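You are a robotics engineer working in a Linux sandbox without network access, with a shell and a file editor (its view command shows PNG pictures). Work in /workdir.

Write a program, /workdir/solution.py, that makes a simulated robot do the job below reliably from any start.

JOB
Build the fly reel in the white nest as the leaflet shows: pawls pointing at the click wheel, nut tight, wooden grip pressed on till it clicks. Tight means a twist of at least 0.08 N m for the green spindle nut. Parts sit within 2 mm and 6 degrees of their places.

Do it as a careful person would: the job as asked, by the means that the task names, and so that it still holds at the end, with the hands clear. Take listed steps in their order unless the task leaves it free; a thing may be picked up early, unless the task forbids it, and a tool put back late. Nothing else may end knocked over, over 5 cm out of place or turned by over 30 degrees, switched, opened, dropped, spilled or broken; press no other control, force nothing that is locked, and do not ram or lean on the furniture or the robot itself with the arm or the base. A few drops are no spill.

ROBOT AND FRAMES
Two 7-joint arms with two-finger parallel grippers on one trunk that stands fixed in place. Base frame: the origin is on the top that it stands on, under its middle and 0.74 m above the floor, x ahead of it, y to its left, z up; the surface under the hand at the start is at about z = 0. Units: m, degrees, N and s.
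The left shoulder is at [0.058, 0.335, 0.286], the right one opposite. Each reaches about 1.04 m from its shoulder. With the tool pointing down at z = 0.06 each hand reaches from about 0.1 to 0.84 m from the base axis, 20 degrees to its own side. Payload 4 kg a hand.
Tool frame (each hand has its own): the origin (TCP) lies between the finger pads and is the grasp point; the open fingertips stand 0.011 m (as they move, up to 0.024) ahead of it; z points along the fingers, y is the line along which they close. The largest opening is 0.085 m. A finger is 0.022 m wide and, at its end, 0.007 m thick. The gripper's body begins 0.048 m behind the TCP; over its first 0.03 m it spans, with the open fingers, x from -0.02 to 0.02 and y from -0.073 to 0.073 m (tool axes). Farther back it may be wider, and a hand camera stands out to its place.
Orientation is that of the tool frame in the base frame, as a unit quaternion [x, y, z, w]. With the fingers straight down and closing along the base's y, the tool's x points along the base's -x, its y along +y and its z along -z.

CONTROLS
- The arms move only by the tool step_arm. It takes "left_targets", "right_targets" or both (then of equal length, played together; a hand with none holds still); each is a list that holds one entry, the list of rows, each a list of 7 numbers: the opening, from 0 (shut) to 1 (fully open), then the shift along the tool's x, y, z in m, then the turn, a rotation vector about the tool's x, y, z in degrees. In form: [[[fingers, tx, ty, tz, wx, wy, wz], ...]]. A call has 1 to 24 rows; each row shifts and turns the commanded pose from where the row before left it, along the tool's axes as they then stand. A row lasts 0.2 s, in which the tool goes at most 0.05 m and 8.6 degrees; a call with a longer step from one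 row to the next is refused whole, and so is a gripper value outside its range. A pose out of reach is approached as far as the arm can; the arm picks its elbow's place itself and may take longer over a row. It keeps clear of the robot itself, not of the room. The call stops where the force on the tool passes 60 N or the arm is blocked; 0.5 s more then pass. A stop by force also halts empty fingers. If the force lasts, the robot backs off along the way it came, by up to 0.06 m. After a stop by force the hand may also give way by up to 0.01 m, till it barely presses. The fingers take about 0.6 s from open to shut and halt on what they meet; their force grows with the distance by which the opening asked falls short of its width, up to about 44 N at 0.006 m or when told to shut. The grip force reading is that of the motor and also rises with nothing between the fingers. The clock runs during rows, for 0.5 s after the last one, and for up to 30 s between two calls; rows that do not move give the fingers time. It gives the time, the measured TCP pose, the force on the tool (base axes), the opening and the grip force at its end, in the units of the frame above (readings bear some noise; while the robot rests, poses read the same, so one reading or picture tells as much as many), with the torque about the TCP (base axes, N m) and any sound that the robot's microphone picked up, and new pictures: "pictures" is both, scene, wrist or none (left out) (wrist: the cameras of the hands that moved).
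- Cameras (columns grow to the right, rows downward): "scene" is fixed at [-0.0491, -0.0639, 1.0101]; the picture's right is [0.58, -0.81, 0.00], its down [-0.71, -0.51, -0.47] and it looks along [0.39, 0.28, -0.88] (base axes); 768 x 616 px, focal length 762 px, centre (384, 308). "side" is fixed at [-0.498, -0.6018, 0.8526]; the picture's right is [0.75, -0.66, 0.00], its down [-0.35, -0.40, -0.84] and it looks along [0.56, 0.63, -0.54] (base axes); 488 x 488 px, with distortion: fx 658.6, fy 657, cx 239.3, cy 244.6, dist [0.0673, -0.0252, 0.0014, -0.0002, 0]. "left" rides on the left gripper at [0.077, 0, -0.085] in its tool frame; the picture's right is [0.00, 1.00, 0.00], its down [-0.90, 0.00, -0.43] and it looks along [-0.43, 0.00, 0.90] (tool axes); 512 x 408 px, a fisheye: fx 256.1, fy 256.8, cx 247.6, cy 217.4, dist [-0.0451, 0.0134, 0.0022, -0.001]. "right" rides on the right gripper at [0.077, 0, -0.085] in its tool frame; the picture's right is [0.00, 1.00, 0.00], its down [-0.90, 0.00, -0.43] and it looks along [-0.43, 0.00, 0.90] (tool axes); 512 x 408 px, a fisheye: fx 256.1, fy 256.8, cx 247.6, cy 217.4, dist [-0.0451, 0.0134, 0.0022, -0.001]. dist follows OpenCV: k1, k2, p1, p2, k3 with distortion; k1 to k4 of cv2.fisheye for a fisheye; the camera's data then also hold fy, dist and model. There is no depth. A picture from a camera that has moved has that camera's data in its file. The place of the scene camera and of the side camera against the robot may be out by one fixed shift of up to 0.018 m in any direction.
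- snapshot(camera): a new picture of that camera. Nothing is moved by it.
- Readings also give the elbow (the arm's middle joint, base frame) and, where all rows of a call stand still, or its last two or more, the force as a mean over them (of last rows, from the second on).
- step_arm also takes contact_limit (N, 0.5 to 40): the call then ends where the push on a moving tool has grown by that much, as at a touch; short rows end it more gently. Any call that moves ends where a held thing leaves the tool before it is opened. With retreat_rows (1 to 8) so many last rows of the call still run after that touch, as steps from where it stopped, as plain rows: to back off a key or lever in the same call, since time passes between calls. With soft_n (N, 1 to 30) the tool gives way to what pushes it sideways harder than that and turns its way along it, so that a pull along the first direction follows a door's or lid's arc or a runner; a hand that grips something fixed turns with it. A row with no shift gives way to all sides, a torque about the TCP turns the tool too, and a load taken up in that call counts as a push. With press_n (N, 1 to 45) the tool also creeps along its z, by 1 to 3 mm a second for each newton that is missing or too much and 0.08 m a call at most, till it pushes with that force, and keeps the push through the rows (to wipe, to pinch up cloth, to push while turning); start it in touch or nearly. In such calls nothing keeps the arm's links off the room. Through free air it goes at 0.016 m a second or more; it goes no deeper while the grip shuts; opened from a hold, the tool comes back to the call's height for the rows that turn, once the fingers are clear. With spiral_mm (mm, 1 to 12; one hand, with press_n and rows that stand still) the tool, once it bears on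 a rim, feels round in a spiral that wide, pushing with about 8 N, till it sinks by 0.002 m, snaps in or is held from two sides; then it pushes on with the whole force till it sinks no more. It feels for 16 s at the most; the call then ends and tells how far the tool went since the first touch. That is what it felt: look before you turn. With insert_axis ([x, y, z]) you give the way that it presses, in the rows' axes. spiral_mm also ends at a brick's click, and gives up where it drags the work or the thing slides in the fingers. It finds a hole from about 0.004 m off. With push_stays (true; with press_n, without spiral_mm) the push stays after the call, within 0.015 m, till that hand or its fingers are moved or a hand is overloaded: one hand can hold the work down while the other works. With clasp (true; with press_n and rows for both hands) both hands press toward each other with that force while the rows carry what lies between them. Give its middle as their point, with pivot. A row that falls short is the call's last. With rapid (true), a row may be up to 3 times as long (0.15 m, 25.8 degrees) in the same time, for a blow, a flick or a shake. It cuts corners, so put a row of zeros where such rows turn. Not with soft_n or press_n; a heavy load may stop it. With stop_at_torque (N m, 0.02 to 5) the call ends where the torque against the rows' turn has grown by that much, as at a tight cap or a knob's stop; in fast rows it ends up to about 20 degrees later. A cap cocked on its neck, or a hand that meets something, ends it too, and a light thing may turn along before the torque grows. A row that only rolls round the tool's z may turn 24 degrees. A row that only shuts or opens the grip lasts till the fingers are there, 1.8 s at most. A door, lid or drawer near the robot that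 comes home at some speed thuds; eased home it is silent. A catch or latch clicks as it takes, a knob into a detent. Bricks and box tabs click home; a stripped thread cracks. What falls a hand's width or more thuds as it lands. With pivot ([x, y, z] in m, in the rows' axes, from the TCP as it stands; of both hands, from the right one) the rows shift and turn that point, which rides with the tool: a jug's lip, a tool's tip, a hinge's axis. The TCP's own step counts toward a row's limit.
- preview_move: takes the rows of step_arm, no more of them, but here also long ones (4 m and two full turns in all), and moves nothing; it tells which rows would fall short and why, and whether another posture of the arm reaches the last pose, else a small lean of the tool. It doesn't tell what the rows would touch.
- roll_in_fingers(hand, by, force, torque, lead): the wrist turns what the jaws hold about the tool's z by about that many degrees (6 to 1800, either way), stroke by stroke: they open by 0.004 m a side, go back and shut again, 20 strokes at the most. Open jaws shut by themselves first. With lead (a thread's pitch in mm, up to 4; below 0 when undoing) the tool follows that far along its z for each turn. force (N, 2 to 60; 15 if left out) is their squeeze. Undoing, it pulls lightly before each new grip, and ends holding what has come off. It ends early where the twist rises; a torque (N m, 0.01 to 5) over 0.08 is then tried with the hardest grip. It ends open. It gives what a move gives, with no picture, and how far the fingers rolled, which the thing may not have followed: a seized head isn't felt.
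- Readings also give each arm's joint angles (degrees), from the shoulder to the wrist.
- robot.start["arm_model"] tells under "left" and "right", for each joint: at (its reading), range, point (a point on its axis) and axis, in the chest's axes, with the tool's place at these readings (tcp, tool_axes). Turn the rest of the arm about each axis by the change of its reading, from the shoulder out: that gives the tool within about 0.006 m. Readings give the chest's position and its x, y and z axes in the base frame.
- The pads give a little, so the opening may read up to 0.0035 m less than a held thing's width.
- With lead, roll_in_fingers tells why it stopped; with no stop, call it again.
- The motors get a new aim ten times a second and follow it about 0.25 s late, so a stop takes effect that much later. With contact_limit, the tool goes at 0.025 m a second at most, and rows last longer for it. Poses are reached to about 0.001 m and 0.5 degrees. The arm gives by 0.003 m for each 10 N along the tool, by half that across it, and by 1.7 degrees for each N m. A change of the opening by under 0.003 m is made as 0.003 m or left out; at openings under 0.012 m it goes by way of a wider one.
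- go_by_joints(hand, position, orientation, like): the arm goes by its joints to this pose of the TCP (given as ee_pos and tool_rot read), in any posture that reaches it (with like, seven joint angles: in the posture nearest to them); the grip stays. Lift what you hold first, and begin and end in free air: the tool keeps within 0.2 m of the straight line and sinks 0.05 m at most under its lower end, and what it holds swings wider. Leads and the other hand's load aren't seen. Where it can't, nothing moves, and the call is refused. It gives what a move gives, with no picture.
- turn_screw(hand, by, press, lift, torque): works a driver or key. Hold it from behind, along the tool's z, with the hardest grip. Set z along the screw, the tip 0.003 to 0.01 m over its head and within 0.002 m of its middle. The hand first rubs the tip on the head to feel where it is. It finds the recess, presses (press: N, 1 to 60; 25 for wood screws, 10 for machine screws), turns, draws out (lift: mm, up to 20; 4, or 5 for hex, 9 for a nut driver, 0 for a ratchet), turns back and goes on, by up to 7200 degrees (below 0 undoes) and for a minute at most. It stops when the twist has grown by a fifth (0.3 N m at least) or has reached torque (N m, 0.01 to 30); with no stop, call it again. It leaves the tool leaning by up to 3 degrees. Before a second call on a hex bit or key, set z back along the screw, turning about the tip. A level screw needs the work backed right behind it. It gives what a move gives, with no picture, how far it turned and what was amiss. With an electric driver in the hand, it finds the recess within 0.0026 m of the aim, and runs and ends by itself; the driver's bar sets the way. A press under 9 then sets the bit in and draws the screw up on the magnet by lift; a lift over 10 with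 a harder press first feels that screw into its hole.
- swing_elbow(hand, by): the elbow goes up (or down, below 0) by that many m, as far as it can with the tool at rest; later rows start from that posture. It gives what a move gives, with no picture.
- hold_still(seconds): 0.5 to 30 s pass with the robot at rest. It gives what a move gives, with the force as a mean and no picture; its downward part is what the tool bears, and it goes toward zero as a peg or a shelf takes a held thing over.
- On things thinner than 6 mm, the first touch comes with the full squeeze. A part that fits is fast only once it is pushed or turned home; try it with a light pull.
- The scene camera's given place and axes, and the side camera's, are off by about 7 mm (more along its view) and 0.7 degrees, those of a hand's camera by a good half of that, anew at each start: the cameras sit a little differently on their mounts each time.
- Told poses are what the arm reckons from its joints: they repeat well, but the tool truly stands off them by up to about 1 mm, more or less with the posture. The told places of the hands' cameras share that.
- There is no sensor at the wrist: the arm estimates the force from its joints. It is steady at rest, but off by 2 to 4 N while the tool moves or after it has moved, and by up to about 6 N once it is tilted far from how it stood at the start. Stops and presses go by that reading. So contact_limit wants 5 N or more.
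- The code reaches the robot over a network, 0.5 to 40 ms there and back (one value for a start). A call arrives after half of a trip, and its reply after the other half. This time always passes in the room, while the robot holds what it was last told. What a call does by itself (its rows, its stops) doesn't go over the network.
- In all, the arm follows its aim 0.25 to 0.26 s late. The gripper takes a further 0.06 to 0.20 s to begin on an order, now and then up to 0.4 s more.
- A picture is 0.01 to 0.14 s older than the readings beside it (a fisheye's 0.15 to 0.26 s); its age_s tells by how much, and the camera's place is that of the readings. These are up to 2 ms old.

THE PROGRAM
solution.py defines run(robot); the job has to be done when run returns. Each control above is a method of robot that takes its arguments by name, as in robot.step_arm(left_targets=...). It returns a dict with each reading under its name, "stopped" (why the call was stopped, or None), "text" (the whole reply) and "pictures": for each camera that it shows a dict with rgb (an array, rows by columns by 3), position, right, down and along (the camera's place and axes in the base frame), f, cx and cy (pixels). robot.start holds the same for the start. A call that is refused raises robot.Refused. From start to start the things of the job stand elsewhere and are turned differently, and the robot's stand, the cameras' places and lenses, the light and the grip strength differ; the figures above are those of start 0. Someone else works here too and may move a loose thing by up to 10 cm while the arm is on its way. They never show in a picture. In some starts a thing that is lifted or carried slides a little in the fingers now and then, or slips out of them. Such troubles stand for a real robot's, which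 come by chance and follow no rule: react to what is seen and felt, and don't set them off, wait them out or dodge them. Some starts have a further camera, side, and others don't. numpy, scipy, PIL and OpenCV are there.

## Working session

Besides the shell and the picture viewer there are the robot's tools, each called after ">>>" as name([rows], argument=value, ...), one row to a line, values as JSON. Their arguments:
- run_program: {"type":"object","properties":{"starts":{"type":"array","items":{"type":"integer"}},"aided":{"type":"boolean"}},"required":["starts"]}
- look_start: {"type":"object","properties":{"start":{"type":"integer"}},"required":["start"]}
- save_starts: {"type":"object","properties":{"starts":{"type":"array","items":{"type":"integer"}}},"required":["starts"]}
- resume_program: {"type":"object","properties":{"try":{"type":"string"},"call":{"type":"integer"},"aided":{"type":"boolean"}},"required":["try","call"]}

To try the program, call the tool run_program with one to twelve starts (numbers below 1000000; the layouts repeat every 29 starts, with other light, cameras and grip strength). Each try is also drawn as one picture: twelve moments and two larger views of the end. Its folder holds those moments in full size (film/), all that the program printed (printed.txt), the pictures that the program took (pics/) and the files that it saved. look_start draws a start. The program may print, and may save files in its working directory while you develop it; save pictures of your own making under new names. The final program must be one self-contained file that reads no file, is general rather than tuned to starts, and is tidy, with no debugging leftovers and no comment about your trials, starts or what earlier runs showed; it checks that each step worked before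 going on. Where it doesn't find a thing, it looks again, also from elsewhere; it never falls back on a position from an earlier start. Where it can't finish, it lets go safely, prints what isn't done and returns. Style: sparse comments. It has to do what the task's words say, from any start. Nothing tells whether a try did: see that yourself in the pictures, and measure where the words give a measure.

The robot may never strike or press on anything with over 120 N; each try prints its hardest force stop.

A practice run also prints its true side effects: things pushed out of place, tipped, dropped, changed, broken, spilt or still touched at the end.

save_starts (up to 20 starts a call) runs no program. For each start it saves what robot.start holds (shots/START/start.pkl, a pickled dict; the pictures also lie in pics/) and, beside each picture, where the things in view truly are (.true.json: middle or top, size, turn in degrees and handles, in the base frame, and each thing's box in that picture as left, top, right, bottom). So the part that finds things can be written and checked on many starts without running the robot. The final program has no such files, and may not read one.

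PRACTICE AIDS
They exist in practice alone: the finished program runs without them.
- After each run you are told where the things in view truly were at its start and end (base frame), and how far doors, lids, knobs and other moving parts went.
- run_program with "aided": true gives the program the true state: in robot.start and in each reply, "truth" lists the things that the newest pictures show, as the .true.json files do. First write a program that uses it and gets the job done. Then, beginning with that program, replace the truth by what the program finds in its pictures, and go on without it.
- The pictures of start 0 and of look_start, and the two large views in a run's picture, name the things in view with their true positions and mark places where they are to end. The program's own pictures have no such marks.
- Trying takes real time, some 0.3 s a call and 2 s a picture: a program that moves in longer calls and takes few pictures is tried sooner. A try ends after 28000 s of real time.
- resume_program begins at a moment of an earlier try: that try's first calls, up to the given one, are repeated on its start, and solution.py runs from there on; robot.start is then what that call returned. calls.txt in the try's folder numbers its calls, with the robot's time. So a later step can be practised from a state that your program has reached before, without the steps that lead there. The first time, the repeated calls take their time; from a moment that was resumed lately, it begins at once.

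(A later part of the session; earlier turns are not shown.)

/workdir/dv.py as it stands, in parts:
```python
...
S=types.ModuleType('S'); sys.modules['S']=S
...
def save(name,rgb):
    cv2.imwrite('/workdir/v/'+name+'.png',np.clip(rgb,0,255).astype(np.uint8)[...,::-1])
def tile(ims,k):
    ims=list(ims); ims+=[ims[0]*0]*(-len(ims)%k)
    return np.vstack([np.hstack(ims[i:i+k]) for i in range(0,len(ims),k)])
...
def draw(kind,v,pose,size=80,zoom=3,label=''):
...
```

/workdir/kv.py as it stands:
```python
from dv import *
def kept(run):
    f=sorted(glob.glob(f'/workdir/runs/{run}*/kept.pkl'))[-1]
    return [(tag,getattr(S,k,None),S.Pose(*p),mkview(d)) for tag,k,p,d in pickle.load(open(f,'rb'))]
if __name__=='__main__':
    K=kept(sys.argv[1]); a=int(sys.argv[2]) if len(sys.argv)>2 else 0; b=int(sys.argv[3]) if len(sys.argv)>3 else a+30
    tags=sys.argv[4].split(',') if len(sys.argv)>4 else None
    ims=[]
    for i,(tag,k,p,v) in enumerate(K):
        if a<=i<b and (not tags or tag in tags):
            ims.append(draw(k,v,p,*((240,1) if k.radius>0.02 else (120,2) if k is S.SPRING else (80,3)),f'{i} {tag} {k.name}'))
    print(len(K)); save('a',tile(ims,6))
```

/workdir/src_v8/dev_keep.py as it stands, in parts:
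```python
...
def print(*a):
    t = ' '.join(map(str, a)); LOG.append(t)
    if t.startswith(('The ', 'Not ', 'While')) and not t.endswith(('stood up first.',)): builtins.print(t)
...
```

>>> run_program(starts=[98,99,100,101,102,103,104,105,106], aided=true)

```text
start 98: the program ran to its end; ended at 768 s after 322 calls; force stops 0; side effects: none; picture: runs/063_start98/film.png
truly, at the start (base frame, m): fly reel frame middle [0.354, 0.347, 0.031], turned 35.0 degrees; bronze click wheel middle [0.1, 0.095, 0.004], turned 119.0 degrees; red pawl middle [0.326, 0.046, 0.004], turned -157.0 degrees; pawl spring middle [0.437, 0.02, 0.004], turned 28.0 degrees; small spool bearing middle [0.171, 0.394, 0.004], turned 50.0 degrees; red pawl middle [0.246, -0.021, 0.004], turned 144.0 degrees; pawl spring middle [0.209, 0.191, 0.004], turned 178.0 degrees; small spool bearing middle [0.374, 0.024, 0.004], turned -150.0 degrees; brass bearing spacer middle [0.133, 0.278, 0.007], turned -126.0 degrees; fly reel spool middle [0.425, -0.075, 0.02], turned 98.0 degrees; green spindle nut middle [0.165, 0.216, 0.007], turned -170.0 degrees; wooden grip middle [0.172, 0.053, 0.007], turned -37.0 degrees; fly reel leaflet middle [0.618, 0.224, 0.133], turned -90.0 degrees; knurled rotor nut middle [0.38, -0.203, 0.007], turned -91.0 degrees; rusty bearing middle [0.31, -0.202, 0.006], turned -91.0 degrees; care kit case middle [0.314, 0.658, 0.012], turned -91.0 degrees
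truly, at the end (base frame, m): fly reel frame middle [0.355, 0.143, 0.037], turned -91.0 degrees; bronze click wheel middle [0.348, 0.144, 0.015], turned 162.0 degrees; red pawl middle [0.347, 0.123, 0.014], turned -91.0 degrees; pawl spring middle [0.352, 0.175, 0.014], turned 89.0 degrees; small spool bearing middle [0.348, 0.144, 0.045], turned 34.0 degrees; red pawl middle [0.348, 0.164, 0.014], turned 89.0 degrees; pawl spring middle [0.343, 0.113, 0.014], turned -90.0 degrees; small spool bearing middle [0.347, 0.144, 0.023], turned -149.0 degrees; brass bearing spacer middle [0.347, 0.143, 0.034], turned -157.0 degrees; fly reel spool middle [0.348, 0.143, 0.041], turned -91.0 degrees; green spindle nut middle [0.347, 0.143, 0.066], turned 172.0 degrees; wooden grip middle [0.347, 0.105, 0.062], turned -61.0 degrees; white oiler middle [0.128, 0.637, 0.04], turned -91.0 degrees; care kit case middle [0.314, 0.658, 0.012], turned -91.0 degrees; bearing tube middle [0.127, 0.583, 0.029], turned -91.0 degrees; care kit leaflet middle [0.573, 0.698, 0.133], turned -91.0 degrees
The spring once more: it had to be moved first.
The spacer once more: it had to be moved first.
The bearing once more: it had to be moved first.
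The fly reel is built.
The verdict: 11 seen; frame z 0.037 tilt 0 odd: []

start 99: the program ran to its end; ended at 756 s after 303 calls; force stops 0; side effects: none; picture: runs/063_start99/film.png
truly, at the start (base frame, m): fly reel frame middle [0.342, 0.3, 0.031], turned -106.0 degrees; bronze click wheel middle [0.094, 0.013, 0.004], turned 15.0 degrees; red pawl middle [0.248, -0.139, 0.004], turned 141.0 degrees; pawl spring middle [0.156, 0.035, 0.004], turned 139.0 degrees; small spool bearing middle [0.24, 0.347, 0.004], turned 164.0 degrees; red pawl middle [0.083, -0.13, 0.004], turned -137.0 degrees; pawl spring middle [0.273, -0.016, 0.004], turned -180.0 degrees; small spool bearing middle [0.135, 0.12, 0.004], turned -109.0 degrees; brass bearing spacer middle [0.463, 0.137, 0.007], turned -150.0 degrees; fly reel spool middle [0.411, -0.087, 0.02], turned -171.0 degrees; green spindle nut middle [0.181, 0.09, 0.007], turned 26.0 degrees; wooden grip middle [0.237, 0.006, 0.007], turned 46.0 degrees; fly reel leaflet middle [0.585, 0.112, 0.133], turned -91.0 degrees; knurled rotor nut middle [0.359, -0.226, 0.007], turned -91.0 degrees; rusty bearing middle [0.289, -0.225, 0.006], turned -91.0 degrees; winged drag nut middle [0.408, -0.277, 0.01], turned -91.0 degrees
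truly, at the end (base frame, m): fly reel frame middle [0.332, 0.119, 0.037], turned -91.0 degrees; bronze click wheel middle [0.324, 0.12, 0.015], turned 60.0 degrees; red pawl middle [0.325, 0.14, 0.014], turned 90.0 degrees; pawl spring middle [0.328, 0.15, 0.014], turned 90.0 degrees; small spool bearing middle [0.324, 0.12, 0.045], turned 143.0 degrees; red pawl middle [0.324, 0.098, 0.014], turned -89.0 degrees; pawl spring middle [0.32, 0.089, 0.014], turned -90.0 degrees; brass bearing spacer middle [0.324, 0.119, 0.034], turned -134.0 degrees; fly reel spool middle [0.324, 0.119, 0.041], turned -92.0 degrees; green spindle nut middle [0.324, 0.119, 0.066], turned 11.0 degrees; wooden grip middle [0.323, 0.081, 0.062], turned 57.0 degrees; orange wax stick middle [0.174, 0.833, 0.028], turned -91.0 degrees; care kit case middle [0.286, 0.635, 0.012], turned -91.0 degrees; care kit leaflet middle [0.545, 0.676, 0.133], turned -91.0 degrees; surf reel spool middle [0.345, -0.526, 0.025], turned -91.0 degrees; scrap tray middle [0.22, -0.528, 0.011], turned -91.0 degrees
The click wheel once more: it had to be moved first.
The bearing once more: it lay elsewhere.
The fly reel is built.
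The verdict: 11 seen; frame z 0.037 tilt 0 odd: []

start 100: the program ran to its end; ended at 793 s after 319 calls; force stops 0; side effects: none; picture: runs/063_start100/film.png
truly, at the start (base frame, m): fly reel frame middle [0.349, 0.294, 0.031], turned -21.0 degrees; bronze click wheel middle [0.149, 0.047, 0.004], turned 8.0 degrees; red pawl middle [0.081, 0.047, 0.004], turned -45.0 degrees; pawl spring middle [0.251, -0.156, 0.004], turned 53.0 degrees; small spool bearing middle [0.126, 0.142, 0.004], turned -66.0 degrees; red pawl middle [0.222, -0.103, 0.004], turned -153.0 degrees; pawl spring middle [0.205, -0.004, 0.004], turned 167.0 degrees; small spool bearing middle [0.44, 0.169, 0.004], turned -78.0 degrees; brass bearing spacer middle [0.041, 0.216, 0.007], turned 31.0 degrees; fly reel spool middle [0.33, -0.047, 0.02], turned 162.0 degrees; green spindle nut middle [0.224, 0.231, 0.007], turned 139.0 degrees; wooden grip middle [0.169, 0.218, 0.007], turned -67.0 degrees; fly reel leaflet middle [0.572, 0.108, 0.133], turned -88.0 degrees; knurled rotor nut middle [0.348, -0.243, 0.007], turned -88.0 degrees; winged drag nut middle [0.399, -0.292, 0.01], turned -88.0 degrees; rusty bearing middle [0.278, -0.245, 0.006], turned -88.0 degrees
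truly, at the end (base frame, m): fly reel frame middle [0.307, 0.101, 0.037], turned -88.0 degrees; bronze click wheel middle [0.299, 0.101, 0.015], turned 40.0 degrees; red pawl middle [0.299, 0.122, 0.014], turned 92.0 degrees; pawl spring middle [0.302, 0.132, 0.014], turned 92.0 degrees; small spool bearing middle [0.299, 0.101, 0.045], turned -79.0 degrees; red pawl middle [0.299, 0.08, 0.014], turned -88.0 degrees; pawl spring middle [0.296, 0.07, 0.014], turned -89.0 degrees; small spool bearing middle [0.299, 0.102, 0.023], turned -92.0 degrees; brass bearing spacer middle [0.299, 0.101, 0.034], turned -28.0 degrees; fly reel spool middle [0.299, 0.101, 0.041], turned -90.0 degrees; green spindle nut middle [0.299, 0.101, 0.066], turned 111.0 degrees; wooden grip middle [0.299, 0.063, 0.061], turned -82.0 degrees; care kit leaflet middle [0.497, 0.666, 0.133], turned -88.0 degrees; care kit case middle [0.239, 0.614, 0.012], turned -88.0 degrees; surf reel spool middle [0.346, -0.543, 0.025], turned -88.0 degrees; scrap tray middle [0.222, -0.55, 0.011], turned -88.0 degrees
The pawl once more: it had to be moved first.
The grip once more: it had to be moved first.
The fly reel is built.
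The verdict: 11 seen; frame z 0.037 tilt 0 odd: []

start 101: the program ran to its end; ended at 710 s after 463 calls; force stops 0; side effects: none; picture: runs/063_start101/film.png
truly, at the start (base frame, m): fly reel frame middle [0.197, 0.36, 0.031], turned -71.0 degrees; bronze click wheel middle [0.137, 0.138, 0.004], turned -96.0 degrees; red pawl middle [0.155, -0.016, 0.004], turned -54.0 degrees; pawl spring middle [0.514, -0.071, 0.004], turned 2.0 degrees; small spool bearing middle [0.402, 0.398, 0.004], turned -15.0 degrees; red pawl middle [0.205, 0.007, 0.004], turned -159.0 degrees; pawl spring middle [0.243, -0.152, 0.004], turned -64.0 degrees; small spool bearing middle [0.37, 0.312, 0.004], turned 128.0 degrees; brass bearing spacer middle [0.467, 0.189, 0.007], turned 117.0 degrees; fly reel spool middle [0.34, -0.003, 0.02], turned -36.0 degrees; green spindle nut middle [0.317, 0.305, 0.007], turned -84.0 degrees; wooden grip middle [0.266, 0.169, 0.007], turned 90.0 degrees; fly reel leaflet middle [0.614, 0.195, 0.133], turned -85.0 degrees; knurled rotor nut middle [0.409, -0.167, 0.007], turned -85.0 degrees; winged drag nut middle [0.463, -0.213, 0.01], turned -85.0 degrees; rusty bearing middle [0.339, -0.173, 0.006], turned -85.0 degrees
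truly, at the end (base frame, m): fly reel frame middle [0.35, 0.174, 0.037], turned -84.0 degrees; bronze click wheel middle [0.342, 0.173, 0.016], turned -104.0 degrees; red pawl middle [0.344, 0.153, 0.014], turned -85.0 degrees; pawl spring middle [0.437, 0.044, 0.003], turned -29.0 degrees; small spool bearing middle [0.402, 0.398, 0.004], turned -15.0 degrees; red pawl middle [0.34, 0.194, 0.014], turned 96.0 degrees; pawl spring middle [0.243, -0.152, 0.004], turned -64.0 degrees; small spool bearing middle [0.37, 0.312, 0.004], turned 128.0 degrees; brass bearing spacer middle [0.467, 0.189, 0.007], turned 117.0 degrees; fly reel spool middle [0.34, -0.003, 0.02], turned -36.0 degrees; green spindle nut middle [0.317, 0.305, 0.007], turned -84.0 degrees; wooden grip middle [0.266, 0.169, 0.007], turned 90.0 degrees; care kit case middle [0.255, 0.683, 0.012], turned -85.0 degrees; care kit leaflet middle [0.509, 0.749, 0.133], turned -85.0 degrees; bearing tube middle [0.077, 0.589, 0.029], turned -85.0 degrees
The spring once more: it slipped out of the fingers.
The spring once more: the fingers did not get it.
The spring once more: it lay elsewhere.
The spring once more: it lay elsewhere.
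The spring once more: the fingers did not get it.
The spring once more: the fingers did not get it.
The spring once more: the fingers did not get it.
The spring once more: it could not be gripped.
The spring once more: it had to be moved first.
The spring once more: it was not where it had been seen.
The spring once more: it had to be moved first.
The spring once more: it lay elsewhere.
The spring once more: it had to be moved first.
The spring once more: it lay elsewhere.
The spring once more: the fingers did not get it.
The spring once more: it lay elsewhere.
Not done: the spring could not be fitted. Still to fit: spring, spring, bearing, spacer, bearing, spool, nut, grip
The verdict: 11 seen; frame z 0.037 tilt 0 odd: [('pawl spring', np.float64(137.2), 55.0, 90), ('small spool bearing', np.float64(233.5), 0, 0), ('pawl spring', np.float64(309.9), 20.0, 0), ('small spool bearing', np.float64(142.9), 0, 0), ('brass bearing spacer', np.float64(128.8), 0, 0), ('fly reel spool', np.float64(177.4), 48.0, 0), ('green spindle nut', np.float64(146.6), 0, 0), ('wooden grip', np.float64(102.5), 0, 86)]

start 102: the program ran to its end; ended at 917 s after 372 calls; force stops 0; side effects: none; picture: runs/063_start102/film.png
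truly, at the start (base frame, m): fly reel frame middle [0.38, 0.36, 0.031], turned 7.0 degrees; bronze click wheel middle [0.237, 0.056, 0.004], turned -106.0 degrees; red pawl middle [0.064, 0.057, 0.004], turned 4.0 degrees; pawl spring middle [0.269, 0.333, 0.004], turned -125.0 degrees; small spool bearing middle [0.191, 0.251, 0.004], turned -86.0 degrees; red pawl middle [0.211, 0.005, 0.004], turned 135.0 degrees; pawl spring middle [0.169, -0.066, 0.004], turned 172.0 degrees; small spool bearing middle [0.24, 0.242, 0.004], turned 180.0 degrees; brass bearing spacer middle [0.292, 0.404, 0.007], turned -15.0 degrees; fly reel spool middle [0.405, -0.019, 0.02], turned -38.0 degrees; green spindle nut middle [0.14, 0.258, 0.007], turned -118.0 degrees; wooden grip middle [0.18, 0.087, 0.007], turned -59.0 degrees; care kit leaflet middle [0.516, 0.725, 0.133], turned -87.0 degrees; care kit case middle [0.26, 0.668, 0.012], turned -87.0 degrees; fly reel leaflet middle [0.602, 0.168, 0.133], turned -87.0 degrees; knurled rotor nut middle [0.384, -0.187, 0.007], turned -87.0 degrees
truly, at the end (base frame, m): fly reel frame middle [0.336, 0.157, 0.037], turned -87.0 degrees; bronze click wheel middle [0.328, 0.156, 0.015], turned -73.0 degrees; red pawl middle [0.329, 0.135, 0.014], turned -89.0 degrees; pawl spring middle [0.326, 0.125, 0.014], turned -87.0 degrees; small spool bearing middle [0.329, 0.156, 0.045], turned -97.0 degrees; red pawl middle [0.327, 0.177, 0.014], turned 92.0 degrees; pawl spring middle [0.331, 0.187, 0.014], turned 94.0 degrees; small spool bearing middle [0.329, 0.156, 0.023], turned 174.0 degrees; brass bearing spacer middle [0.328, 0.156, 0.034], turned -72.0 degrees; fly reel spool middle [0.329, 0.156, 0.041], turned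 -86.0 degrees; green spindle nut middle [0.328, 0.156, 0.066], turned -130.0 degrees; wooden grip middle [0.331, 0.118, 0.062], turned -70.0 degrees; orange wax stick middle [0.136, 0.86, 0.028], turned -87.0 degrees; gear brush middle [0.067, 0.836, 0.045], turned -87.0 degrees; yellow grease jar middle [0.07, 0.778, 0.021], turned -87.0 degrees; green cleaner flask middle [0.064, 0.892, 0.04], turned -87.0 degrees
The pawl once more: it had to be moved first.
The bearing once more: it lay elsewhere.
The nut once more: it had to be moved first.
The grip once more: it had to be moved first.
The fly reel is built.
The verdict: 11 seen; frame z 0.037 tilt 0 odd: []

start 103: the program ran to its end; ended at 873 s after 349 calls; force stops 0; side effects: none; picture: runs/063_start103/film.png
truly, at the start (base frame, m): fly reel frame middle [0.35, 0.415, 0.031], turned 170.0 degrees; bronze click wheel middle [0.177, 0.076, 0.004], turned -164.0 degrees; red pawl middle [0.268, 0.053, 0.004], turned -133.0 degrees; pawl spring middle [0.199, 0.013, 0.004], turned -84.0 degrees; small spool bearing middle [0.159, 0.375, 0.004], turned -55.0 degrees; red pawl middle [0.115, -0.028, 0.004], turned 119.0 degrees; pawl spring middle [0.446, -0.116, 0.004], turned 120.0 degrees; small spool bearing middle [0.347, 0.299, 0.004], turned 135.0 degrees; brass bearing spacer middle [0.386, 0.281, 0.007], turned -74.0 degrees; fly reel spool middle [0.404, 0.057, 0.02], turned -54.0 degrees; green spindle nut middle [0.118, 0.171, 0.007], turned -89.0 degrees; wooden grip middle [0.269, 0.302, 0.007], turned -54.0 degrees; fly reel leaflet middle [0.588, 0.201, 0.133], turned -83.0 degrees; knurled rotor nut middle [0.417, -0.163, 0.007], turned -84.0 degrees;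 rusty bearing middle [0.348, -0.171, 0.006], turned -84.0 degrees; care kit leaflet middle [0.489, 0.756, 0.133], turned -84.0 degrees
truly, at the end (base frame, m): fly reel frame middle [0.347, 0.177, 0.037], turned -83.0 degrees; bronze click wheel middle [0.339, 0.176, 0.015], turned -128.0 degrees; red pawl middle [0.341, 0.155, 0.014], turned -85.0 degrees; pawl spring middle [0.339, 0.145, 0.014], turned -84.0 degrees; small spool bearing middle [0.339, 0.176, 0.045], turned -79.0 degrees; red pawl middle [0.337, 0.197, 0.014], turned 97.0 degrees; pawl spring middle [0.339, 0.207, 0.014], turned 98.0 degrees; small spool bearing middle [0.339, 0.176, 0.023], turned 112.0 degrees; brass bearing spacer middle [0.339, 0.176, 0.034], turned -98.0 degrees; fly reel spool middle [0.339, 0.176, 0.041], turned -83.0 degrees; green spindle nut middle [0.339, 0.176, 0.066], turned -114.0 degrees; wooden grip middle [0.344, 0.138, 0.061], turned -42.0 degrees; orange wax stick middle [0.101, 0.865, 0.028], turned -84.0 degrees; care kit leaflet middle [0.489, 0.756, 0.133], turned -84.0 degrees; gear brush middle [0.033, 0.837, 0.045], turned -84.0 degrees; care kit case middle [0.237, 0.682, 0.012], turned -84.0 degrees
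The bearing once more: it was not where it had been seen.
The bearing once more: it had to be moved first.
The grip once more: it had to be moved first.
The fly reel is built.
The verdict: 11 seen; frame z 0.037 tilt 0 odd: []

start 104: the program ran to its end; ended at 783 s after 315 calls; force stops 0; side effects: none; picture: runs/063_start104/film.png
truly, at the start (base frame, m): fly reel frame middle [0.431, 0.276, 0.031], turned -97.0 degrees; bronze click wheel middle [0.121, 0.049, 0.004], turned 153.0 degrees; red pawl middle [0.147, -0.068, 0.004], turned -81.0 degrees; pawl spring middle [0.506, 0.169, 0.004], turned 40.0 degrees; small spool bearing middle [0.143, -0.009, 0.004], turned 116.0 degrees; red pawl middle [0.162, -0.133, 0.004], turned -127.0 degrees; pawl spring middle [0.227, -0.019, 0.004], turned -150.0 degrees; small spool bearing middle [0.351, 0.164, 0.004], turned 81.0 degrees; brass bearing spacer middle [0.252, 0.102, 0.007], turned 111.0 degrees; fly reel spool middle [0.345, -0.172, 0.02], turned 144.0 degrees; green spindle nut middle [0.133, 0.175, 0.007], turned 30.0 degrees; wooden grip middle [0.212, 0.056, 0.007], turned -150.0 degrees; fly reel leaflet middle [0.625, 0.006, 0.133], turned -96.0 degrees; knurled rotor nut middle [0.354, -0.311, 0.007], turned -96.0 degrees; rusty bearing middle [0.284, -0.303, 0.006], turned -96.0 degrees; winged drag nut middle [0.398, -0.366, 0.01], turned -96.0 degrees
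truly, at the end (base frame, m): fly reel frame middle [0.362, 0.036, 0.037], turned -96.0 degrees; bronze click wheel middle [0.354, 0.037, 0.015], turned -167.0 degrees; red pawl middle [0.352, 0.016, 0.014], turned -97.0 degrees; pawl spring middle [0.36, 0.068, 0.014], turned 84.0 degrees; small spool bearing middle [0.354, 0.037, 0.045], turned 98.0 degrees; red pawl middle [0.356, 0.058, 0.014], turned 85.0 degrees; pawl spring middle [0.347, 0.006, 0.014], turned -97.0 degrees; small spool bearing middle [0.354, 0.037, 0.023], turned 75.0 degrees; brass bearing spacer middle [0.354, 0.037, 0.034], turned 91.0 degrees; fly reel spool middle [0.354, 0.037, 0.041], turned -96.0 degrees; green spindle nut middle [0.354, 0.037, 0.066], turned -10.0 degrees; wooden grip middle [0.35, -0.001, 0.061], turned -165.0 degrees; gear brush middle [0.202, 0.75, 0.045], turned -96.0 degrees; green cleaner flask middle [0.208, 0.806, 0.04], turned -96.0 degrees; orange wax stick middle [0.274, 0.762, 0.028], turned -96.0 degrees; yellow grease jar middle [0.195, 0.692, 0.021], turned -96.0 degrees
The grip once more: it had to be moved first.
The fly reel is built.
The verdict: 11 seen; frame z 0.037 tilt 0 odd: []

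start 105: the program ran to its end; ended at 775 s after 315 calls; force stops 0; side effects: none; picture: runs/063_start105/film.png
truly, at the start (base frame, m): fly reel frame middle [0.239, 0.301, 0.031], turned -166.0 degrees; bronze click wheel middle [0.243, 0.063, 0.004], turned -96.0 degrees; red pawl middle [0.115, -0.005, 0.004], turned -174.0 degrees; pawl spring middle [0.099, -0.192, 0.004], turned 123.0 degrees; small spool bearing middle [0.212, 0.392, 0.004], turned -120.0 degrees; red pawl middle [0.111, -0.066, 0.004], turned 20.0 degrees; pawl spring middle [0.188, 0.143, 0.004], turned -92.0 degrees; small spool bearing middle [0.455, -0.035, 0.004], turned -6.0 degrees; brass bearing spacer middle [0.212, 0.205, 0.007], turned 32.0 degrees; fly reel spool middle [0.362, -0.055, 0.02], turned -160.0 degrees; green spindle nut middle [0.095, 0.158, 0.007], turned 75.0 degrees; wooden grip middle [0.27, -0.108, 0.007], turned 89.0 degrees; knurled rotor nut middle [0.409, -0.242, 0.007], turned -86.0 degrees; rusty bearing middle [0.339, -0.248, 0.006], turned -86.0 degrees; winged drag nut middle [0.462, -0.289, 0.01], turned -86.0 degrees; bearing retainer middle [0.393, -0.304, 0.005], turned -86.0 degrees
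truly, at the end (base frame, m): fly reel frame middle [0.35, 0.1, 0.037], turned -86.0 degrees; bronze click wheel middle [0.342, 0.099, 0.015], turned -105.0 degrees; red pawl middle [0.344, 0.078, 0.014], turned -84.0 degrees; pawl spring middle [0.344, 0.13, 0.014], turned 94.0 degrees; small spool bearing middle [0.343, 0.099, 0.045], turned -130.0 degrees; red pawl middle [0.341, 0.12, 0.014], turned 94.0 degrees; pawl spring middle [0.341, 0.068, 0.014], turned -85.0 degrees; small spool bearing middle [0.343, 0.099, 0.023], turned -1.0 degrees; brass bearing spacer middle [0.342, 0.099, 0.034], turned 21.0 degrees; fly reel spool middle [0.343, 0.099, 0.041], turned -86.0 degrees; green spindle nut middle [0.342, 0.099, 0.066], turned 52.0 degrees; wooden grip middle [0.346, 0.061, 0.061], turned 153.0 degrees; orange wax stick middle [0.13, 0.797, 0.028], turned -86.0 degrees; gear brush middle [0.062, 0.771, 0.045], turned -86.0 degrees; green cleaner flask middle [0.058, 0.827, 0.04], turned -86.0 degrees; yellow grease jar middle [0.067, 0.713, 0.021], turned -86.0 degrees
The bearing once more: it had to be moved first.
The grip once more: it had to be moved first.
The fly reel is built.
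The verdict: 11 seen; frame z 0.037 tilt 0 odd: []

start 106: the program ran to its end; ended at 724 s after 307 calls; force stops 0; side effects: none; picture: runs/063_start106/film.png
truly, at the start (base frame, m): fly reel frame middle [0.315, 0.341, 0.031], turned -124.0 degrees; bronze click wheel middle [0.191, 0.053, 0.004], turned 164.0 degrees; red pawl middle [0.084, -0.081, 0.004], turned 176.0 degrees; pawl spring middle [0.332, 0.23, 0.004], turned 70.0 degrees; small spool bearing middle [0.424, 0.199, 0.004], turned -101.0 degrees; red pawl middle [0.117, -0.056, 0.004], turned 0.0 degrees; pawl spring middle [0.232, 0.209, 0.004], turned -75.0 degrees; small spool bearing middle [0.196, 0.105, 0.004], turned -177.0 degrees; brass bearing spacer middle [0.231, -0.029, 0.007], turned -137.0 degrees; fly reel spool middle [0.354, -0.007, 0.02], turned 131.0 degrees; green spindle nut middle [0.192, 0.142, 0.007], turned 172.0 degrees; wooden grip middle [0.112, 0.094, 0.007], turned -34.0 degrees; care kit leaflet middle [0.499, 0.701, 0.133], turned -86.0 degrees; fly reel leaflet middle [0.593, 0.143, 0.133], turned -86.0 degrees; care kit case middle [0.244, 0.637, 0.012], turned -86.0 degrees; knurled rotor nut middle [0.392, -0.214, 0.007], turned -86.0 degrees
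truly, at the end (base frame, m): fly reel frame middle [0.335, 0.128, 0.037], turned -86.0 degrees; bronze click wheel middle [0.327, 0.128, 0.015], turned -163.0 degrees; red pawl middle [0.328, 0.107, 0.014], turned -84.0 degrees; pawl spring middle [0.328, 0.158, 0.014], turned 95.0 degrees; small spool bearing middle [0.327, 0.128, 0.023], turned -95.0 degrees; red pawl middle [0.325, 0.148, 0.014], turned 96.0 degrees; pawl spring middle [0.325, 0.096, 0.014], turned -86.0 degrees; small spool bearing middle [0.327, 0.128, 0.045], turned 173.0 degrees; brass bearing spacer middle [0.326, 0.128, 0.034], turned -132.0 degrees; fly reel spool middle [0.327, 0.127, 0.041], turned -84.0 degrees; green spindle nut middle [0.327, 0.127, 0.066], turned 157.0 degrees; wooden grip middle [0.33, 0.089, 0.062], turned -59.0 degrees; yellow grease jar middle [0.051, 0.741, 0.021], turned -86.0 degrees; care kit leaflet middle [0.499, 0.701, 0.133], turned -86.0 degrees; pink swab carton middle [0.057, 0.666, 0.031], turned -86.0 degrees; care kit case middle [0.244, 0.637, 0.012], turned -86.0 degrees
The fly reel is built.
The verdict: 11 seen; frame z 0.037 tilt 0 odd: []
```

```bash
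cd /workdir && sed -n '/state 4 /,$p' runs/063_start101*/log.txt | grep -v push | cut -c1-150 | head -90; python3 - <<'E'
from kv import *
K=kept('063_start101')
for i,(tag,k,p,v) in enumerate(K):
    if 'spring' in k.name:
        T=[t for t in v.truth or [] if t['name']=='pawl spring']
        if T:
            t=min(T,key=lambda t:np.linalg.norm(np.array(t['centre'])-p.p))
            print(i,tag,k is S.SPRING,(p.p*1000).round(),round(p.yaw),t['centre'],t['yaw'],t['tilt'])
E
```

```text
== state 4 spring call 104
plan spring right [180.  -0.] [180.  -0.] [18.25  0.   23.33] 48 3.0 [  51.   46.  -15.   80.   13.   56. -153.]
  seen [ 0.35 -0.09] 1.6 0.63
  seen [ 0.11 -0.33] -0.6 0.61
  down [0.85 0.33 0.47] False [ 1.7  0.5 -0.1]
  closed 0.0476 0.43 [-0.03  0.97 -0.07] -0.1
  carried 0.0476 0.45 [ 0.15  0.   -0.  ] 0.1
  lowered [ 0.88 -0.37 13.65] True [1.4 0.4 3.3] 
The spring once more: it slipped out of the fingers.
== state 5 spring call 115
stock 8 / 8 [('spoo', 339, -3, 0, 0.98), ('nut', 316, 305, 0, 0.59), ('spac', 466, 189, 0, 0.61), ('spri', 462, 74, 0, 0.71), ('spri', 460, 110, 0, 0.
plan spring left [-80.  -0.] [240.  -0.] [ 0.   0.  26.2] 8 2.9 [  53.   13.   57.  119.    3.   68. -137.]
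  seen [ 4.42 -0.29] -10.2 0.52
  seen [-0.02 -2.96] 1.1 0.42
  down [-0.37 -1.2   0.5 ] False [ 0.  -0.4  1.1]
   SHORT [463.97 106.9   26.2 ] [-89.  -0.] [463.5 105.7  26.5] [-90.   0.] [ 0.5 -1.3  0.6] [175.0, -55.0, 128.2, 104.5, 56.5, 50.7, 14.6] {'stopped'
  closed 0.0 0.11 [-1.38 -2.16 -0.62] 8.0
The spring once more: the fingers did not get it.
== state 6 spring call 143
   preview 3 left hand would fall short: row 3 (row 3: joint 1 at its end (1 is at the shoulder); short by 0.073 m and 2.0 degrees; another posture of
   preview 10 left hand would fall short: row 8, 9, 10 (row 8: joint 1 at its end (1 is at the shoulder); short by 0.072 m and 0.0 degrees; another po
   preview 10 left hand would fall short: row 7, 8, 9, 10 (row 7: joint 1 at its end (1 is at the shoulder); short by 0.01 m and 0.0 degrees; another 
   preview 10 left hand would fall short: row 7, 8, 9, 10 (row 7: joint 1 at its end (1 is at the shoulder); short by 0.046 m and 1.0 degrees; another
   preview 17 left hand would fall short: row 15, 16, 17 (row 15: joint 1, 7 at its end (1 is at the shoulder); short by 0.067 m and 0.0 degrees; anot
   preview 16 left hand would fall short: row 15, 16 (row 15: joint 1 at its end (1 is at the shoulder); short by 0.116 m and 0.0 degrees; another pos
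   preview 17 left hand would fall short: row 14, 15, 16, 17 (row 14: joint 1 at its end (1 is at the shoulder); short by 0.038 m and 0.0 degrees; ano
   preview 10 left hand would fall short: row 8, 9, 10 (row 8: joint 1 at its end (1 is at the shoulder); short by 0.055 m and 0.0 degrees; another po
   preview 9 left hand would fall short: row 8, 9 (row 8: joint 1 at its end (1 is at the shoulder); short by 0.105 m and 0.0 degrees; another posture
   preview 10 left hand would fall short: row 7, 8, 9, 10 (row 7: joint 1 at its end (1 is at the shoulder); short by 0.036 m and 1.0 degrees; another
   preview 10 left hand would fall short: row 8, 9, 10 (row 8: joint 1 at its end (1 is at the shoulder); short by 0.001 m and 22.0 degrees; another p
   preview 9 left hand would fall short: row 8, 9 (row 8: joint 1 at its end (1 is at the shoulder); short by 0.014 m and 0.0 degrees; another posture
   preview 10 left hand would fall short: row 8, 9, 10 (row 8: joint 1 at its end (1 is at the shoulder); short by 0.074 m and 0.0 degrees; another po
plan spring left [-89. -15.] [270. -15.] [-0.   -1.92 27.52] 8 3.7 [175. -55. 128. 104.  56.  51.  15.]
  seen [21.55 -0.72] -3.4 0.55
The spring once more: it lay elsewhere.
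== state 7 spring call 162
   preview 17 left hand would fall short: row 16, 17 (row 16: joint 1 at its end (1 is at the shoulder); short by 0.096 m and 0.0 degrees; another pos
   preview 17 left hand would fall short: row 15, 16, 17 (row 15: joint 1 at its end (1 is at the shoulder); short by 0.067 m and 0.0 degrees; another
   preview 18 left hand would fall short: row 15, 16, 17, 18 (row 15: joint 1 at its end (1 is at the shoulder); short by 0.046 m and 0.0 degrees; ano
   preview 17 left hand would fall short: row 17 (row 17: joint 1, 7 at its end (1 is at the shoulder); short by 0.059 m and 0.0 degrees; another post
   preview 17 left hand would fall short: row 16, 17 (row 16: joint 1 at its end (1 is at the shoulder); short by 0.113 m and 0.0 degrees; another pos
   preview 18 left hand would fall short: row 16, 17, 18 (row 16: joint 1, 7 at its end (1 is at the shoulder); short by 0.07 m and 0.0 degrees; anoth
   preview 8 left hand would fall short: row 7, 8 (row 7: joint 1 at its end (1 is at the shoulder); short by 0.099 m and 0.0 degrees; another posture
   preview 8 left hand would fall short: row 6, 7, 8 (row 6: joint 1 at its end (1 is at the shoulder); short by 0.067 m and 0.0 degrees; another post
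   preview 9 left hand would fall short: row 6, 7, 8, 9 (row 6: joint 1 at its end (1 is at the shoulder); short by 0.047 m and 0.0 degrees; another p
   preview 8 left hand would fall short: row 8 (row 8: joint 1 at its end (1 is at the shoulder); short by 0.043 m and 0.0 degrees; another posture of
   preview 8 left hand would fall short: row 7, 8 (row 7: joint 1 at its end (1 is at the shoulder); short by 0.113 m and 0.0 degrees; another posture
   preview 9 left hand would fall short: row 7, 8, 9 (row 7: joint 1 at its end (1 is at the shoulder); short by 0.071 m and 0.0 degrees; another post
   preview 9 left hand would fall short: row 5, 6, 7, 8, 9 (row 5: joint 1 at its end (1 is at the shoulder); short by 0.001 m and 38.0 degrees; anoth
   preview 9 left hand would fall short: row 5, 6, 7, 8, 9 (row 5: joint 1 at its end (1 is at the shoulder); short by 0.001 m and 38.0 degrees; anoth
   preview 6 left hand would fall short: row 3, 4, 5, 6 (row 3: joint 1 at its end (1 is at the shoulder); short by 0.029 m and 2.0 degrees; another p
   preview 17 left hand would fall short: row 15, 16, 17 (row 15: joint 1 at its end (1 is at the shoulder); short by 0.032 m and 0.0 degrees; another
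   preview 17 left hand would fall short: row 15, 16, 17 (row 15: joint 1 at its end (1 is at the shoulder); short by 0.095 m and 0.0 degrees; another
   preview 18 left hand would fall short: row 15, 16, 17, 18 (row 15: joint 1 at its end (1 is at the shoulder); short by 0.08 m and 0.0 degrees; anot
   preview 6 left hand would fall short: row 3, 4, 5, 6 (row 3: joint 1 at its end (1 is at the shoulder); short by 0.028 m and 2.0 degrees; another p
   preview 8 left hand would fall short: row 6, 7, 8 (row 6: joint 1 at its end (1 is at the shoulder); short by 0.032 m and 0.0 degrees; another post
   preview 8 left hand would fall short: row 6, 7, 8 (row 6: joint 1 at its end (1 is at the shoulder); short by 0.095 m and 0.0 degrees; another post
   preview 9 left hand would fall short: row 6, 7, 8, 9 (row 6: joint 1 at its end (1 is at the shoulder); short by 0.08 m and 0.0 degrees; another po
   preview 17 left hand would fall short: row 15, 16, 17 (row 15: joint 1 at its end (1 is at the shoulder); short by 0.032 m and 0.0 degrees; another
   preview 17 left hand would fall short: row 15, 16, 17 (row 15: joint 1 at its end (1 is at the shoulder); short by 0.095 m and 0.0 degrees; another
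   preview 18 left hand would fall short: row 15, 16, 17, 18 (row 15: joint 1 at its end (1 is at the shoulder); short by 0.08 m and 0.0 degrees; anot
   preview 17 left hand would fall short: row 15, 16, 17 (row 15: joint 1 at its end (1 is at the shoulder); short by 0.032 m and 0.0 degrees; another
   preview 17 left hand would fall short: row 15, 16, 17 (row 15: joint 1 at its end (1 is at the shoulder); short by 0.095 m and 0.0 degrees; another
   preview 18 left hand would fall short: row 15, 16, 17, 18 (row 15: joint 1 at its end (1 is at the shoulder); short by 0.08 m and 0.0 degrees; anot
   preview 8 left hand would fall short: row 6, 7, 8 (row 6: joint 1 at its end (1 is at the shoulder); short by 0.032 m and 0.0 degrees; another post
   preview 8 left hand would fall short: row 6, 7, 8 (row 6: joint 1 at its end (1 is at the shoulder); short by 0.095 m and 0.0 degrees; another post
   preview 9 left hand would fall short: row 6, 7, 8, 9 (row 6: joint 1 at its end (1 is at the shoulder); short by 0.08 m and 0.0 degrees; another po
   preview 18 left hand would fall short: row 16, 17, 18 (row 16: joint 1 at its end (1 is at the shoulder); short by 0.068 m and 0.0 degrees; another
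   preview 17 left hand would fall short: row 15 (row 15: joint 1, 7 at its end (1 is at the shoulder); short by 0.021 m and 0.0 degrees; another post
plan spring left [90. 30.] [30. 30.] [ 0.    4.15 27.76] 8 5.5 [157. -51. 114. 109.  47.  46.  26.]
  seen [21.37 -3.54] -4.4 0.58
The spring once more: it lay elsewhere.
== state 8 spring call 208
   preview 11 left hand would fall short: row 5, 6, 7, 8, 9, 10, 11 (row 5: joint 1 at its end (1 is at the shoulder); short by 0.002 m and 18.0 degre
   preview 6 left hand would fall short: row 2, 3, 4, 5, 6 (row 2: joint 1, 7 at its end (1 is at the shoulder); short by 0.001 m and 13.0 degrees; an
   preview 17 left hand would fall short: row 16, 17 (row 16: joint 1 at its end (1 is at the shoulder); short by 0.093 m and 0.0 degrees; another pos
   preview 18 left hand would fall short: row 15, 16, 17, 18 (row 15: joint 1 at its end (1 is at the shoulder); short by 0.013 m and 0.0 degrees; ano
   preview 17 left hand would fall short: row 15, 16, 17 (row 15: joint 1 at its end (1 is at the shoulder); short by 0.054 m and 0.0 degrees; another
   preview 12 left hand would fall short: row 11, 12 (row 11: joint 1, 7 at its end (1 is at the shoulder); short by 0.092 m and 0.0 degrees; another 
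   preview 13 left hand would fall short: row 10, 11, 12, 13 (row 10: joint 1 at its end (1 is at the shoulder); short by 0.013 m and 0.0 degrees; ano
   preview 12 left hand would fall short: row 10, 11, 12 (row 10: joint 1 at its end (1 is at the shoulder); short by 0.054 m and 0.0 degrees; another
   preview 11 left hand would fall short: row 5, 6, 7, 8, 9, 10, 11 (row 5: joint 1 at its end (1 is at the shoulder); short by 0.002 m and 18.0 degre
   preview 18 left hand would fall short: row 16, 17, 18 (row 16: joint 1 at its end (1 is at the shoulder); short by 0.097 m and 0.0 degrees; another
   preview 18 left hand would fall short: row 15, 16, 17, 18 (row 15: joint 1 at its end (1 is at the shoulder); short by 0.02 m and 0.0 degrees; anot
   preview 17 left hand would fall short: row 15, 16, 17 (row 15: joint 1 at its end (1 is at the shoulder); short by 0.062 m and 0.0 degrees; another
   preview 17 left hand would fall short: row 17 (row 17: joint 1 at its end (1 is at the shoulder); short by 0.043 m and 0.0 degrees; another posture
   preview 18 left hand would fall short: row 16, 17, 18 (row 16: joint 1 at its end (1 is at the shoulder); short by 0.025 m and 0.0 degrees; another
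   preview 17 left hand would fall short: row 16, 17 (row 16: joint 1 at its end (1 is at the shoulder); short by 0.102 m and 0.0 degrees; another pos
   preview 6 left hand would fall short: row 2, 3, 4, 5, 6 (row 2: joint 1, 7 at its end (1 is at the shoulder); short by 0.001 m and 13.0 degrees; an
   preview 17 left hand would fall short: row 16, 17 (row 16: joint 1 at its end (1 is at the shoulder); short by 0.09 m and 0.0 degrees; another post
26 take True [513. -89.   0.] 91 [0.514, -0.071, 0.004] 2.0 0
27 take True [513. -89.   0.] 91 [0.514, -0.071, 0.004] 2.0 0
28 closed True [513. -89.   0.] 91 [0.514, -0.071, 0.004] 2.0 0
29 hover True [452.  63.  20.] 90 [0.453, 0.081, 0.024] 1.0 0
36 take False [464. 110.   0.] 180 [0.464, 0.092, 0.003] -90.0 90
37 take False [464. 107.   0.] -179 [0.464, 0.092, 0.003] -90.0 90
38 closed False [465. 108.   0.] -171 [0.474, 0.089, 0.003] -100.0 90
39 take False [486. 106.   0.] 177 [0.485, 0.089, 0.003] -94.0 90
40 take False [484.  71.   0.] -4 [0.485, 0.089, 0.003] -94.0 90
41 take False [486. 109.   0.] 176 [0.485, 0.089, 0.003] -94.0 90
42 take False [487. 110.   0.] 175 [0.485, 0.089, 0.003] -94.0 90
43 closed False [483. 110.   0.] 177 [0.483, 0.089, 0.003] -89.0 90
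44 take False [482. 106.   0.] -179 [0.483, 0.089, 0.003] -89.0 90
45 take False [482. 106.   0.] -179 [0.483, 0.089, 0.003] -89.0 90
46 closed False [482. 107.   0.] -179 [0.483, 0.089, 0.003] -89.0 90
47 take False [482. 107.   0.] -179 [0.483, 0.089, 0.003] -89.0 90
48 take False [482. 107.   0.] -179 [0.483, 0.089, 0.003] -89.0 90
49 closed False [482. 106.   0.] -178 [0.483, 0.089, 0.003] -88.0 90
56 take False [483.  73.   0.] 3 [0.483, 0.089, 0.003] -88.0 90
57 take False [483.  71.   0.] 3 [0.483, 0.089, 0.003] -88.0 90
58 closed False [484.  71.   0.] 4 [0.484, 0.089, 0.004] -66.0 88
59 hover False [214.  43.  20.] 30 [0.205, 0.058, 0.024] -39.0 87
60 down False [213.  43.   0.] 30 [0.205, 0.059, 0.003] -60.0 90
61 take False [482.  71.   0.] 2 [0.205, 0.059, 0.003] -60.0 90
62 take False [482.  71.   0.] 2 [0.205, 0.059, 0.003] -60.0 90
69 take False [196.  73.   0.] -150 [0.205, 0.059, 0.003] -60.0 90
70 take False [197.  71.   0.] -150 [0.205, 0.059, 0.003] -60.0 90
71 closed False [199.  71.   0.] -152 [0.205, 0.059, 0.003] -63.0 90
72 hover False [238. -91.  19.] -148 [0.245, -0.103, 0.023] -61.0 90
73 down False [239. -91.   0.] -150 [0.246, -0.103, 0.003] -60.0 90
74 take False [213.  44.   0.] 30 [0.246, -0.103, 0.003] -60.0 90
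75 take True [ 249. -106.    0.] 119 [0.246, -0.103, 0.003] -60.0 90
76 take False [236. -88.   0.] -149 [0.246, -0.103, 0.003] -60.0 90
77 take False [238. -90.   0.] -149 [0.246, -0.103, 0.003] -60.0 90
78 closed False [238. -91.   0.] -150 [0.246, -0.103, 0.004] -58.0 90
79 hover False [439.  46.  20.] -121 [0.451, 0.039, 0.024] -29.0 90
80 down False [438.  46.   0.] -120 [0.45, 0.039, 0.003] -28.0 90
81 take False [433.  45.   0.] -113 [0.45, 0.039, 0.003] -28.0 90
82 take False [466.  30.   0.] 62 [0.45, 0.039, 0.003] -28.0 90
83 take False [465.  30.   0.] 61 [0.45, 0.039, 0.003] -28.0 90
84 take False [466.  30.   0.] 61 [0.45, 0.039, 0.003] -28.0 90
85 closed False [465.  30.   0.] 64 [0.437, 0.044, 0.003] -29.0 90
86 take False [453.  36.   0.] 61 [0.437, 0.044, 0.003] -29.0 90
```

```bash
cd /workdir && python3 - <<'E'
from kv import *
K=kept('063_start101')
ims=[]
for i in (26,28,29,36,37,38,39,40,41,44,45,46,57,58,60,61,69,77):
    tag,k,p,v=K[i]
    ims.append(draw(k,v,p,160,2,f'{i} {tag}'))
save('a',tile(ims,6))
E
grep -v "preview\|push" runs/063_start101*/log.txt | sed -n '/state 3 /,/state 4 /p' | cut -c1-250; grep "preview" runs/063_start101*/log.txt | head -3 | cut -c1-250; grep -n "^stock\|unwound\|SHORT" runs/063_start101*/log.txt | cut -c1-330
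```

```text
== state 3 pawl call 91
plan pawl right [-58.  -0.] [-85.  -0.] [-4.   0.  28.7] 12 4.0 [ 40.  61. -53.  67.  47.  72.   4.]
  seen [ 0.75 -0.11] 3.3 0.66
  seen [-0.07 -0.18] -0.7 0.47
  down [-0.18  0.06 -0.1 ] False [2.7 0.9 0. ]
  closed 0.012 0.25 [-0.26  0.12 -0.32] 0.1
  carried 0.012 0.3 [ 0.25 -0.05  0.  ] 0.0
  base [0.6 0. ] 0.0 0.26
  lowered [-0.25  0.15  0.49] False [ 1.4  0.5 -0.2] 
  base [ 1.22 -0.23] 0.31 0.28
  placed [ 0.42 -0.01] -0.8 0.82
== state 4 spring call 104
   preview 3 left hand would fall short: row 3 (row 3: joint 1 at its end (1 is at the shoulder); short by 0.073 m and 2.0 degrees; another posture of the arm reaches the last pose)
   preview 10 left hand would fall short: row 8, 9, 10 (row 8: joint 1 at its end (1 is at the shoulder); short by 0.072 m and 0.0 degrees; another posture of the arm reaches the last pose)
   preview 10 left hand would fall short: row 7, 8, 9, 10 (row 7: joint 1 at its end (1 is at the shoulder); short by 0.01 m and 0.0 degrees; another posture of the arm reaches the last pose)
3:   unwound [-58.3, 27.3, 21.6, 63.9, -9.6, 90.3, -37.7]
5:stock 12 / 12 [('fram', 188, 359, 0, 0.44), ('spoo', 340, -2, 0, 0.97), ('clic', 136, 139, 0, 0.77), ('nut', 316, 306, 0, 0.56), ('spac', 466, 190, 0, 0.63), ('pawl', 155, -17, 0, 0.68), ('pawl', 202, 7, 0, 0.65), ('spri', 513, -89, 0, 0.62), ('spri', 225, -159, 0, 0.55), ('bear', 369, 313, 0, 0.92), ('bear', 401, 398, 0, 0.89
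57:stock 8 / 8 [('spoo', 339, -3, 0, 0.98), ('nut', 316, 305, 0, 0.59), ('spac', 466, 189, 0, 0.61), ('spri', 462, 74, 0, 0.71), ('spri', 460, 110, 0, 0.62), ('bear', 369, 312, 0, 0.94), ('bear', 400, 398, 0, 0.89), ('grip', 265, 171, 0, 0.65)]
62:   SHORT [463.97 106.9   26.2 ] [-89.  -0.] [463.5 105.7  26.5] [-90.   0.] [ 0.5 -1.3  0.6] [175.0, -55.0, 128.2, 104.5, 56.5, 50.7, 14.6] {'stopped': 'stopped in row 4 (left hand): the held thing left the tool; the commanded pose is now the measured one'}
244:   unwound [-59.5, 27.3, 19.6, 63.7, -9.0, 90.4, -38.0]
245:stock 8 / 8 [('spoo', 340, -2, 0, 0.98), ('nut', 316, 306, 0, 0.59), ('spac', 466, 189, 0, 0.59), ('spri', 482, 71, 0, 0.69), ('spri', 482, 78, 0, 0.47), ('bear', 369, 312, 0, 0.96), ('bear', 401, 398, 0, 0.9), ('grip', 266, 171, 0, 0.66)]
259:stock 8 / 8 [('spoo', 340, -3, 0, 0.97), ('nut', 316, 306, 0, 0.6), ('spac', 466, 189, 0, 0.61), ('spri', 213, 44, 0, 0.71), ('spri', 195, 75, 0, 0.68), ('bear', 369, 313, 0, 0.94), ('bear', 401, 398, 0, 0.92), ('grip', 266, 170, 0, 0.61)]
293:   SHORT [453.49  45.65  19.86] [61. -0.] [458.1  44.2  34.5] [61.  1.] [ 0.2 -1.2  2.2] [62.9, 51.0, 45.7, 99.1, -47.3, 50.4, -57.1] {'stopped': 'stopped in row 2 (left hand): the held thing left the tool; the commanded pose is now the measured one'}
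```

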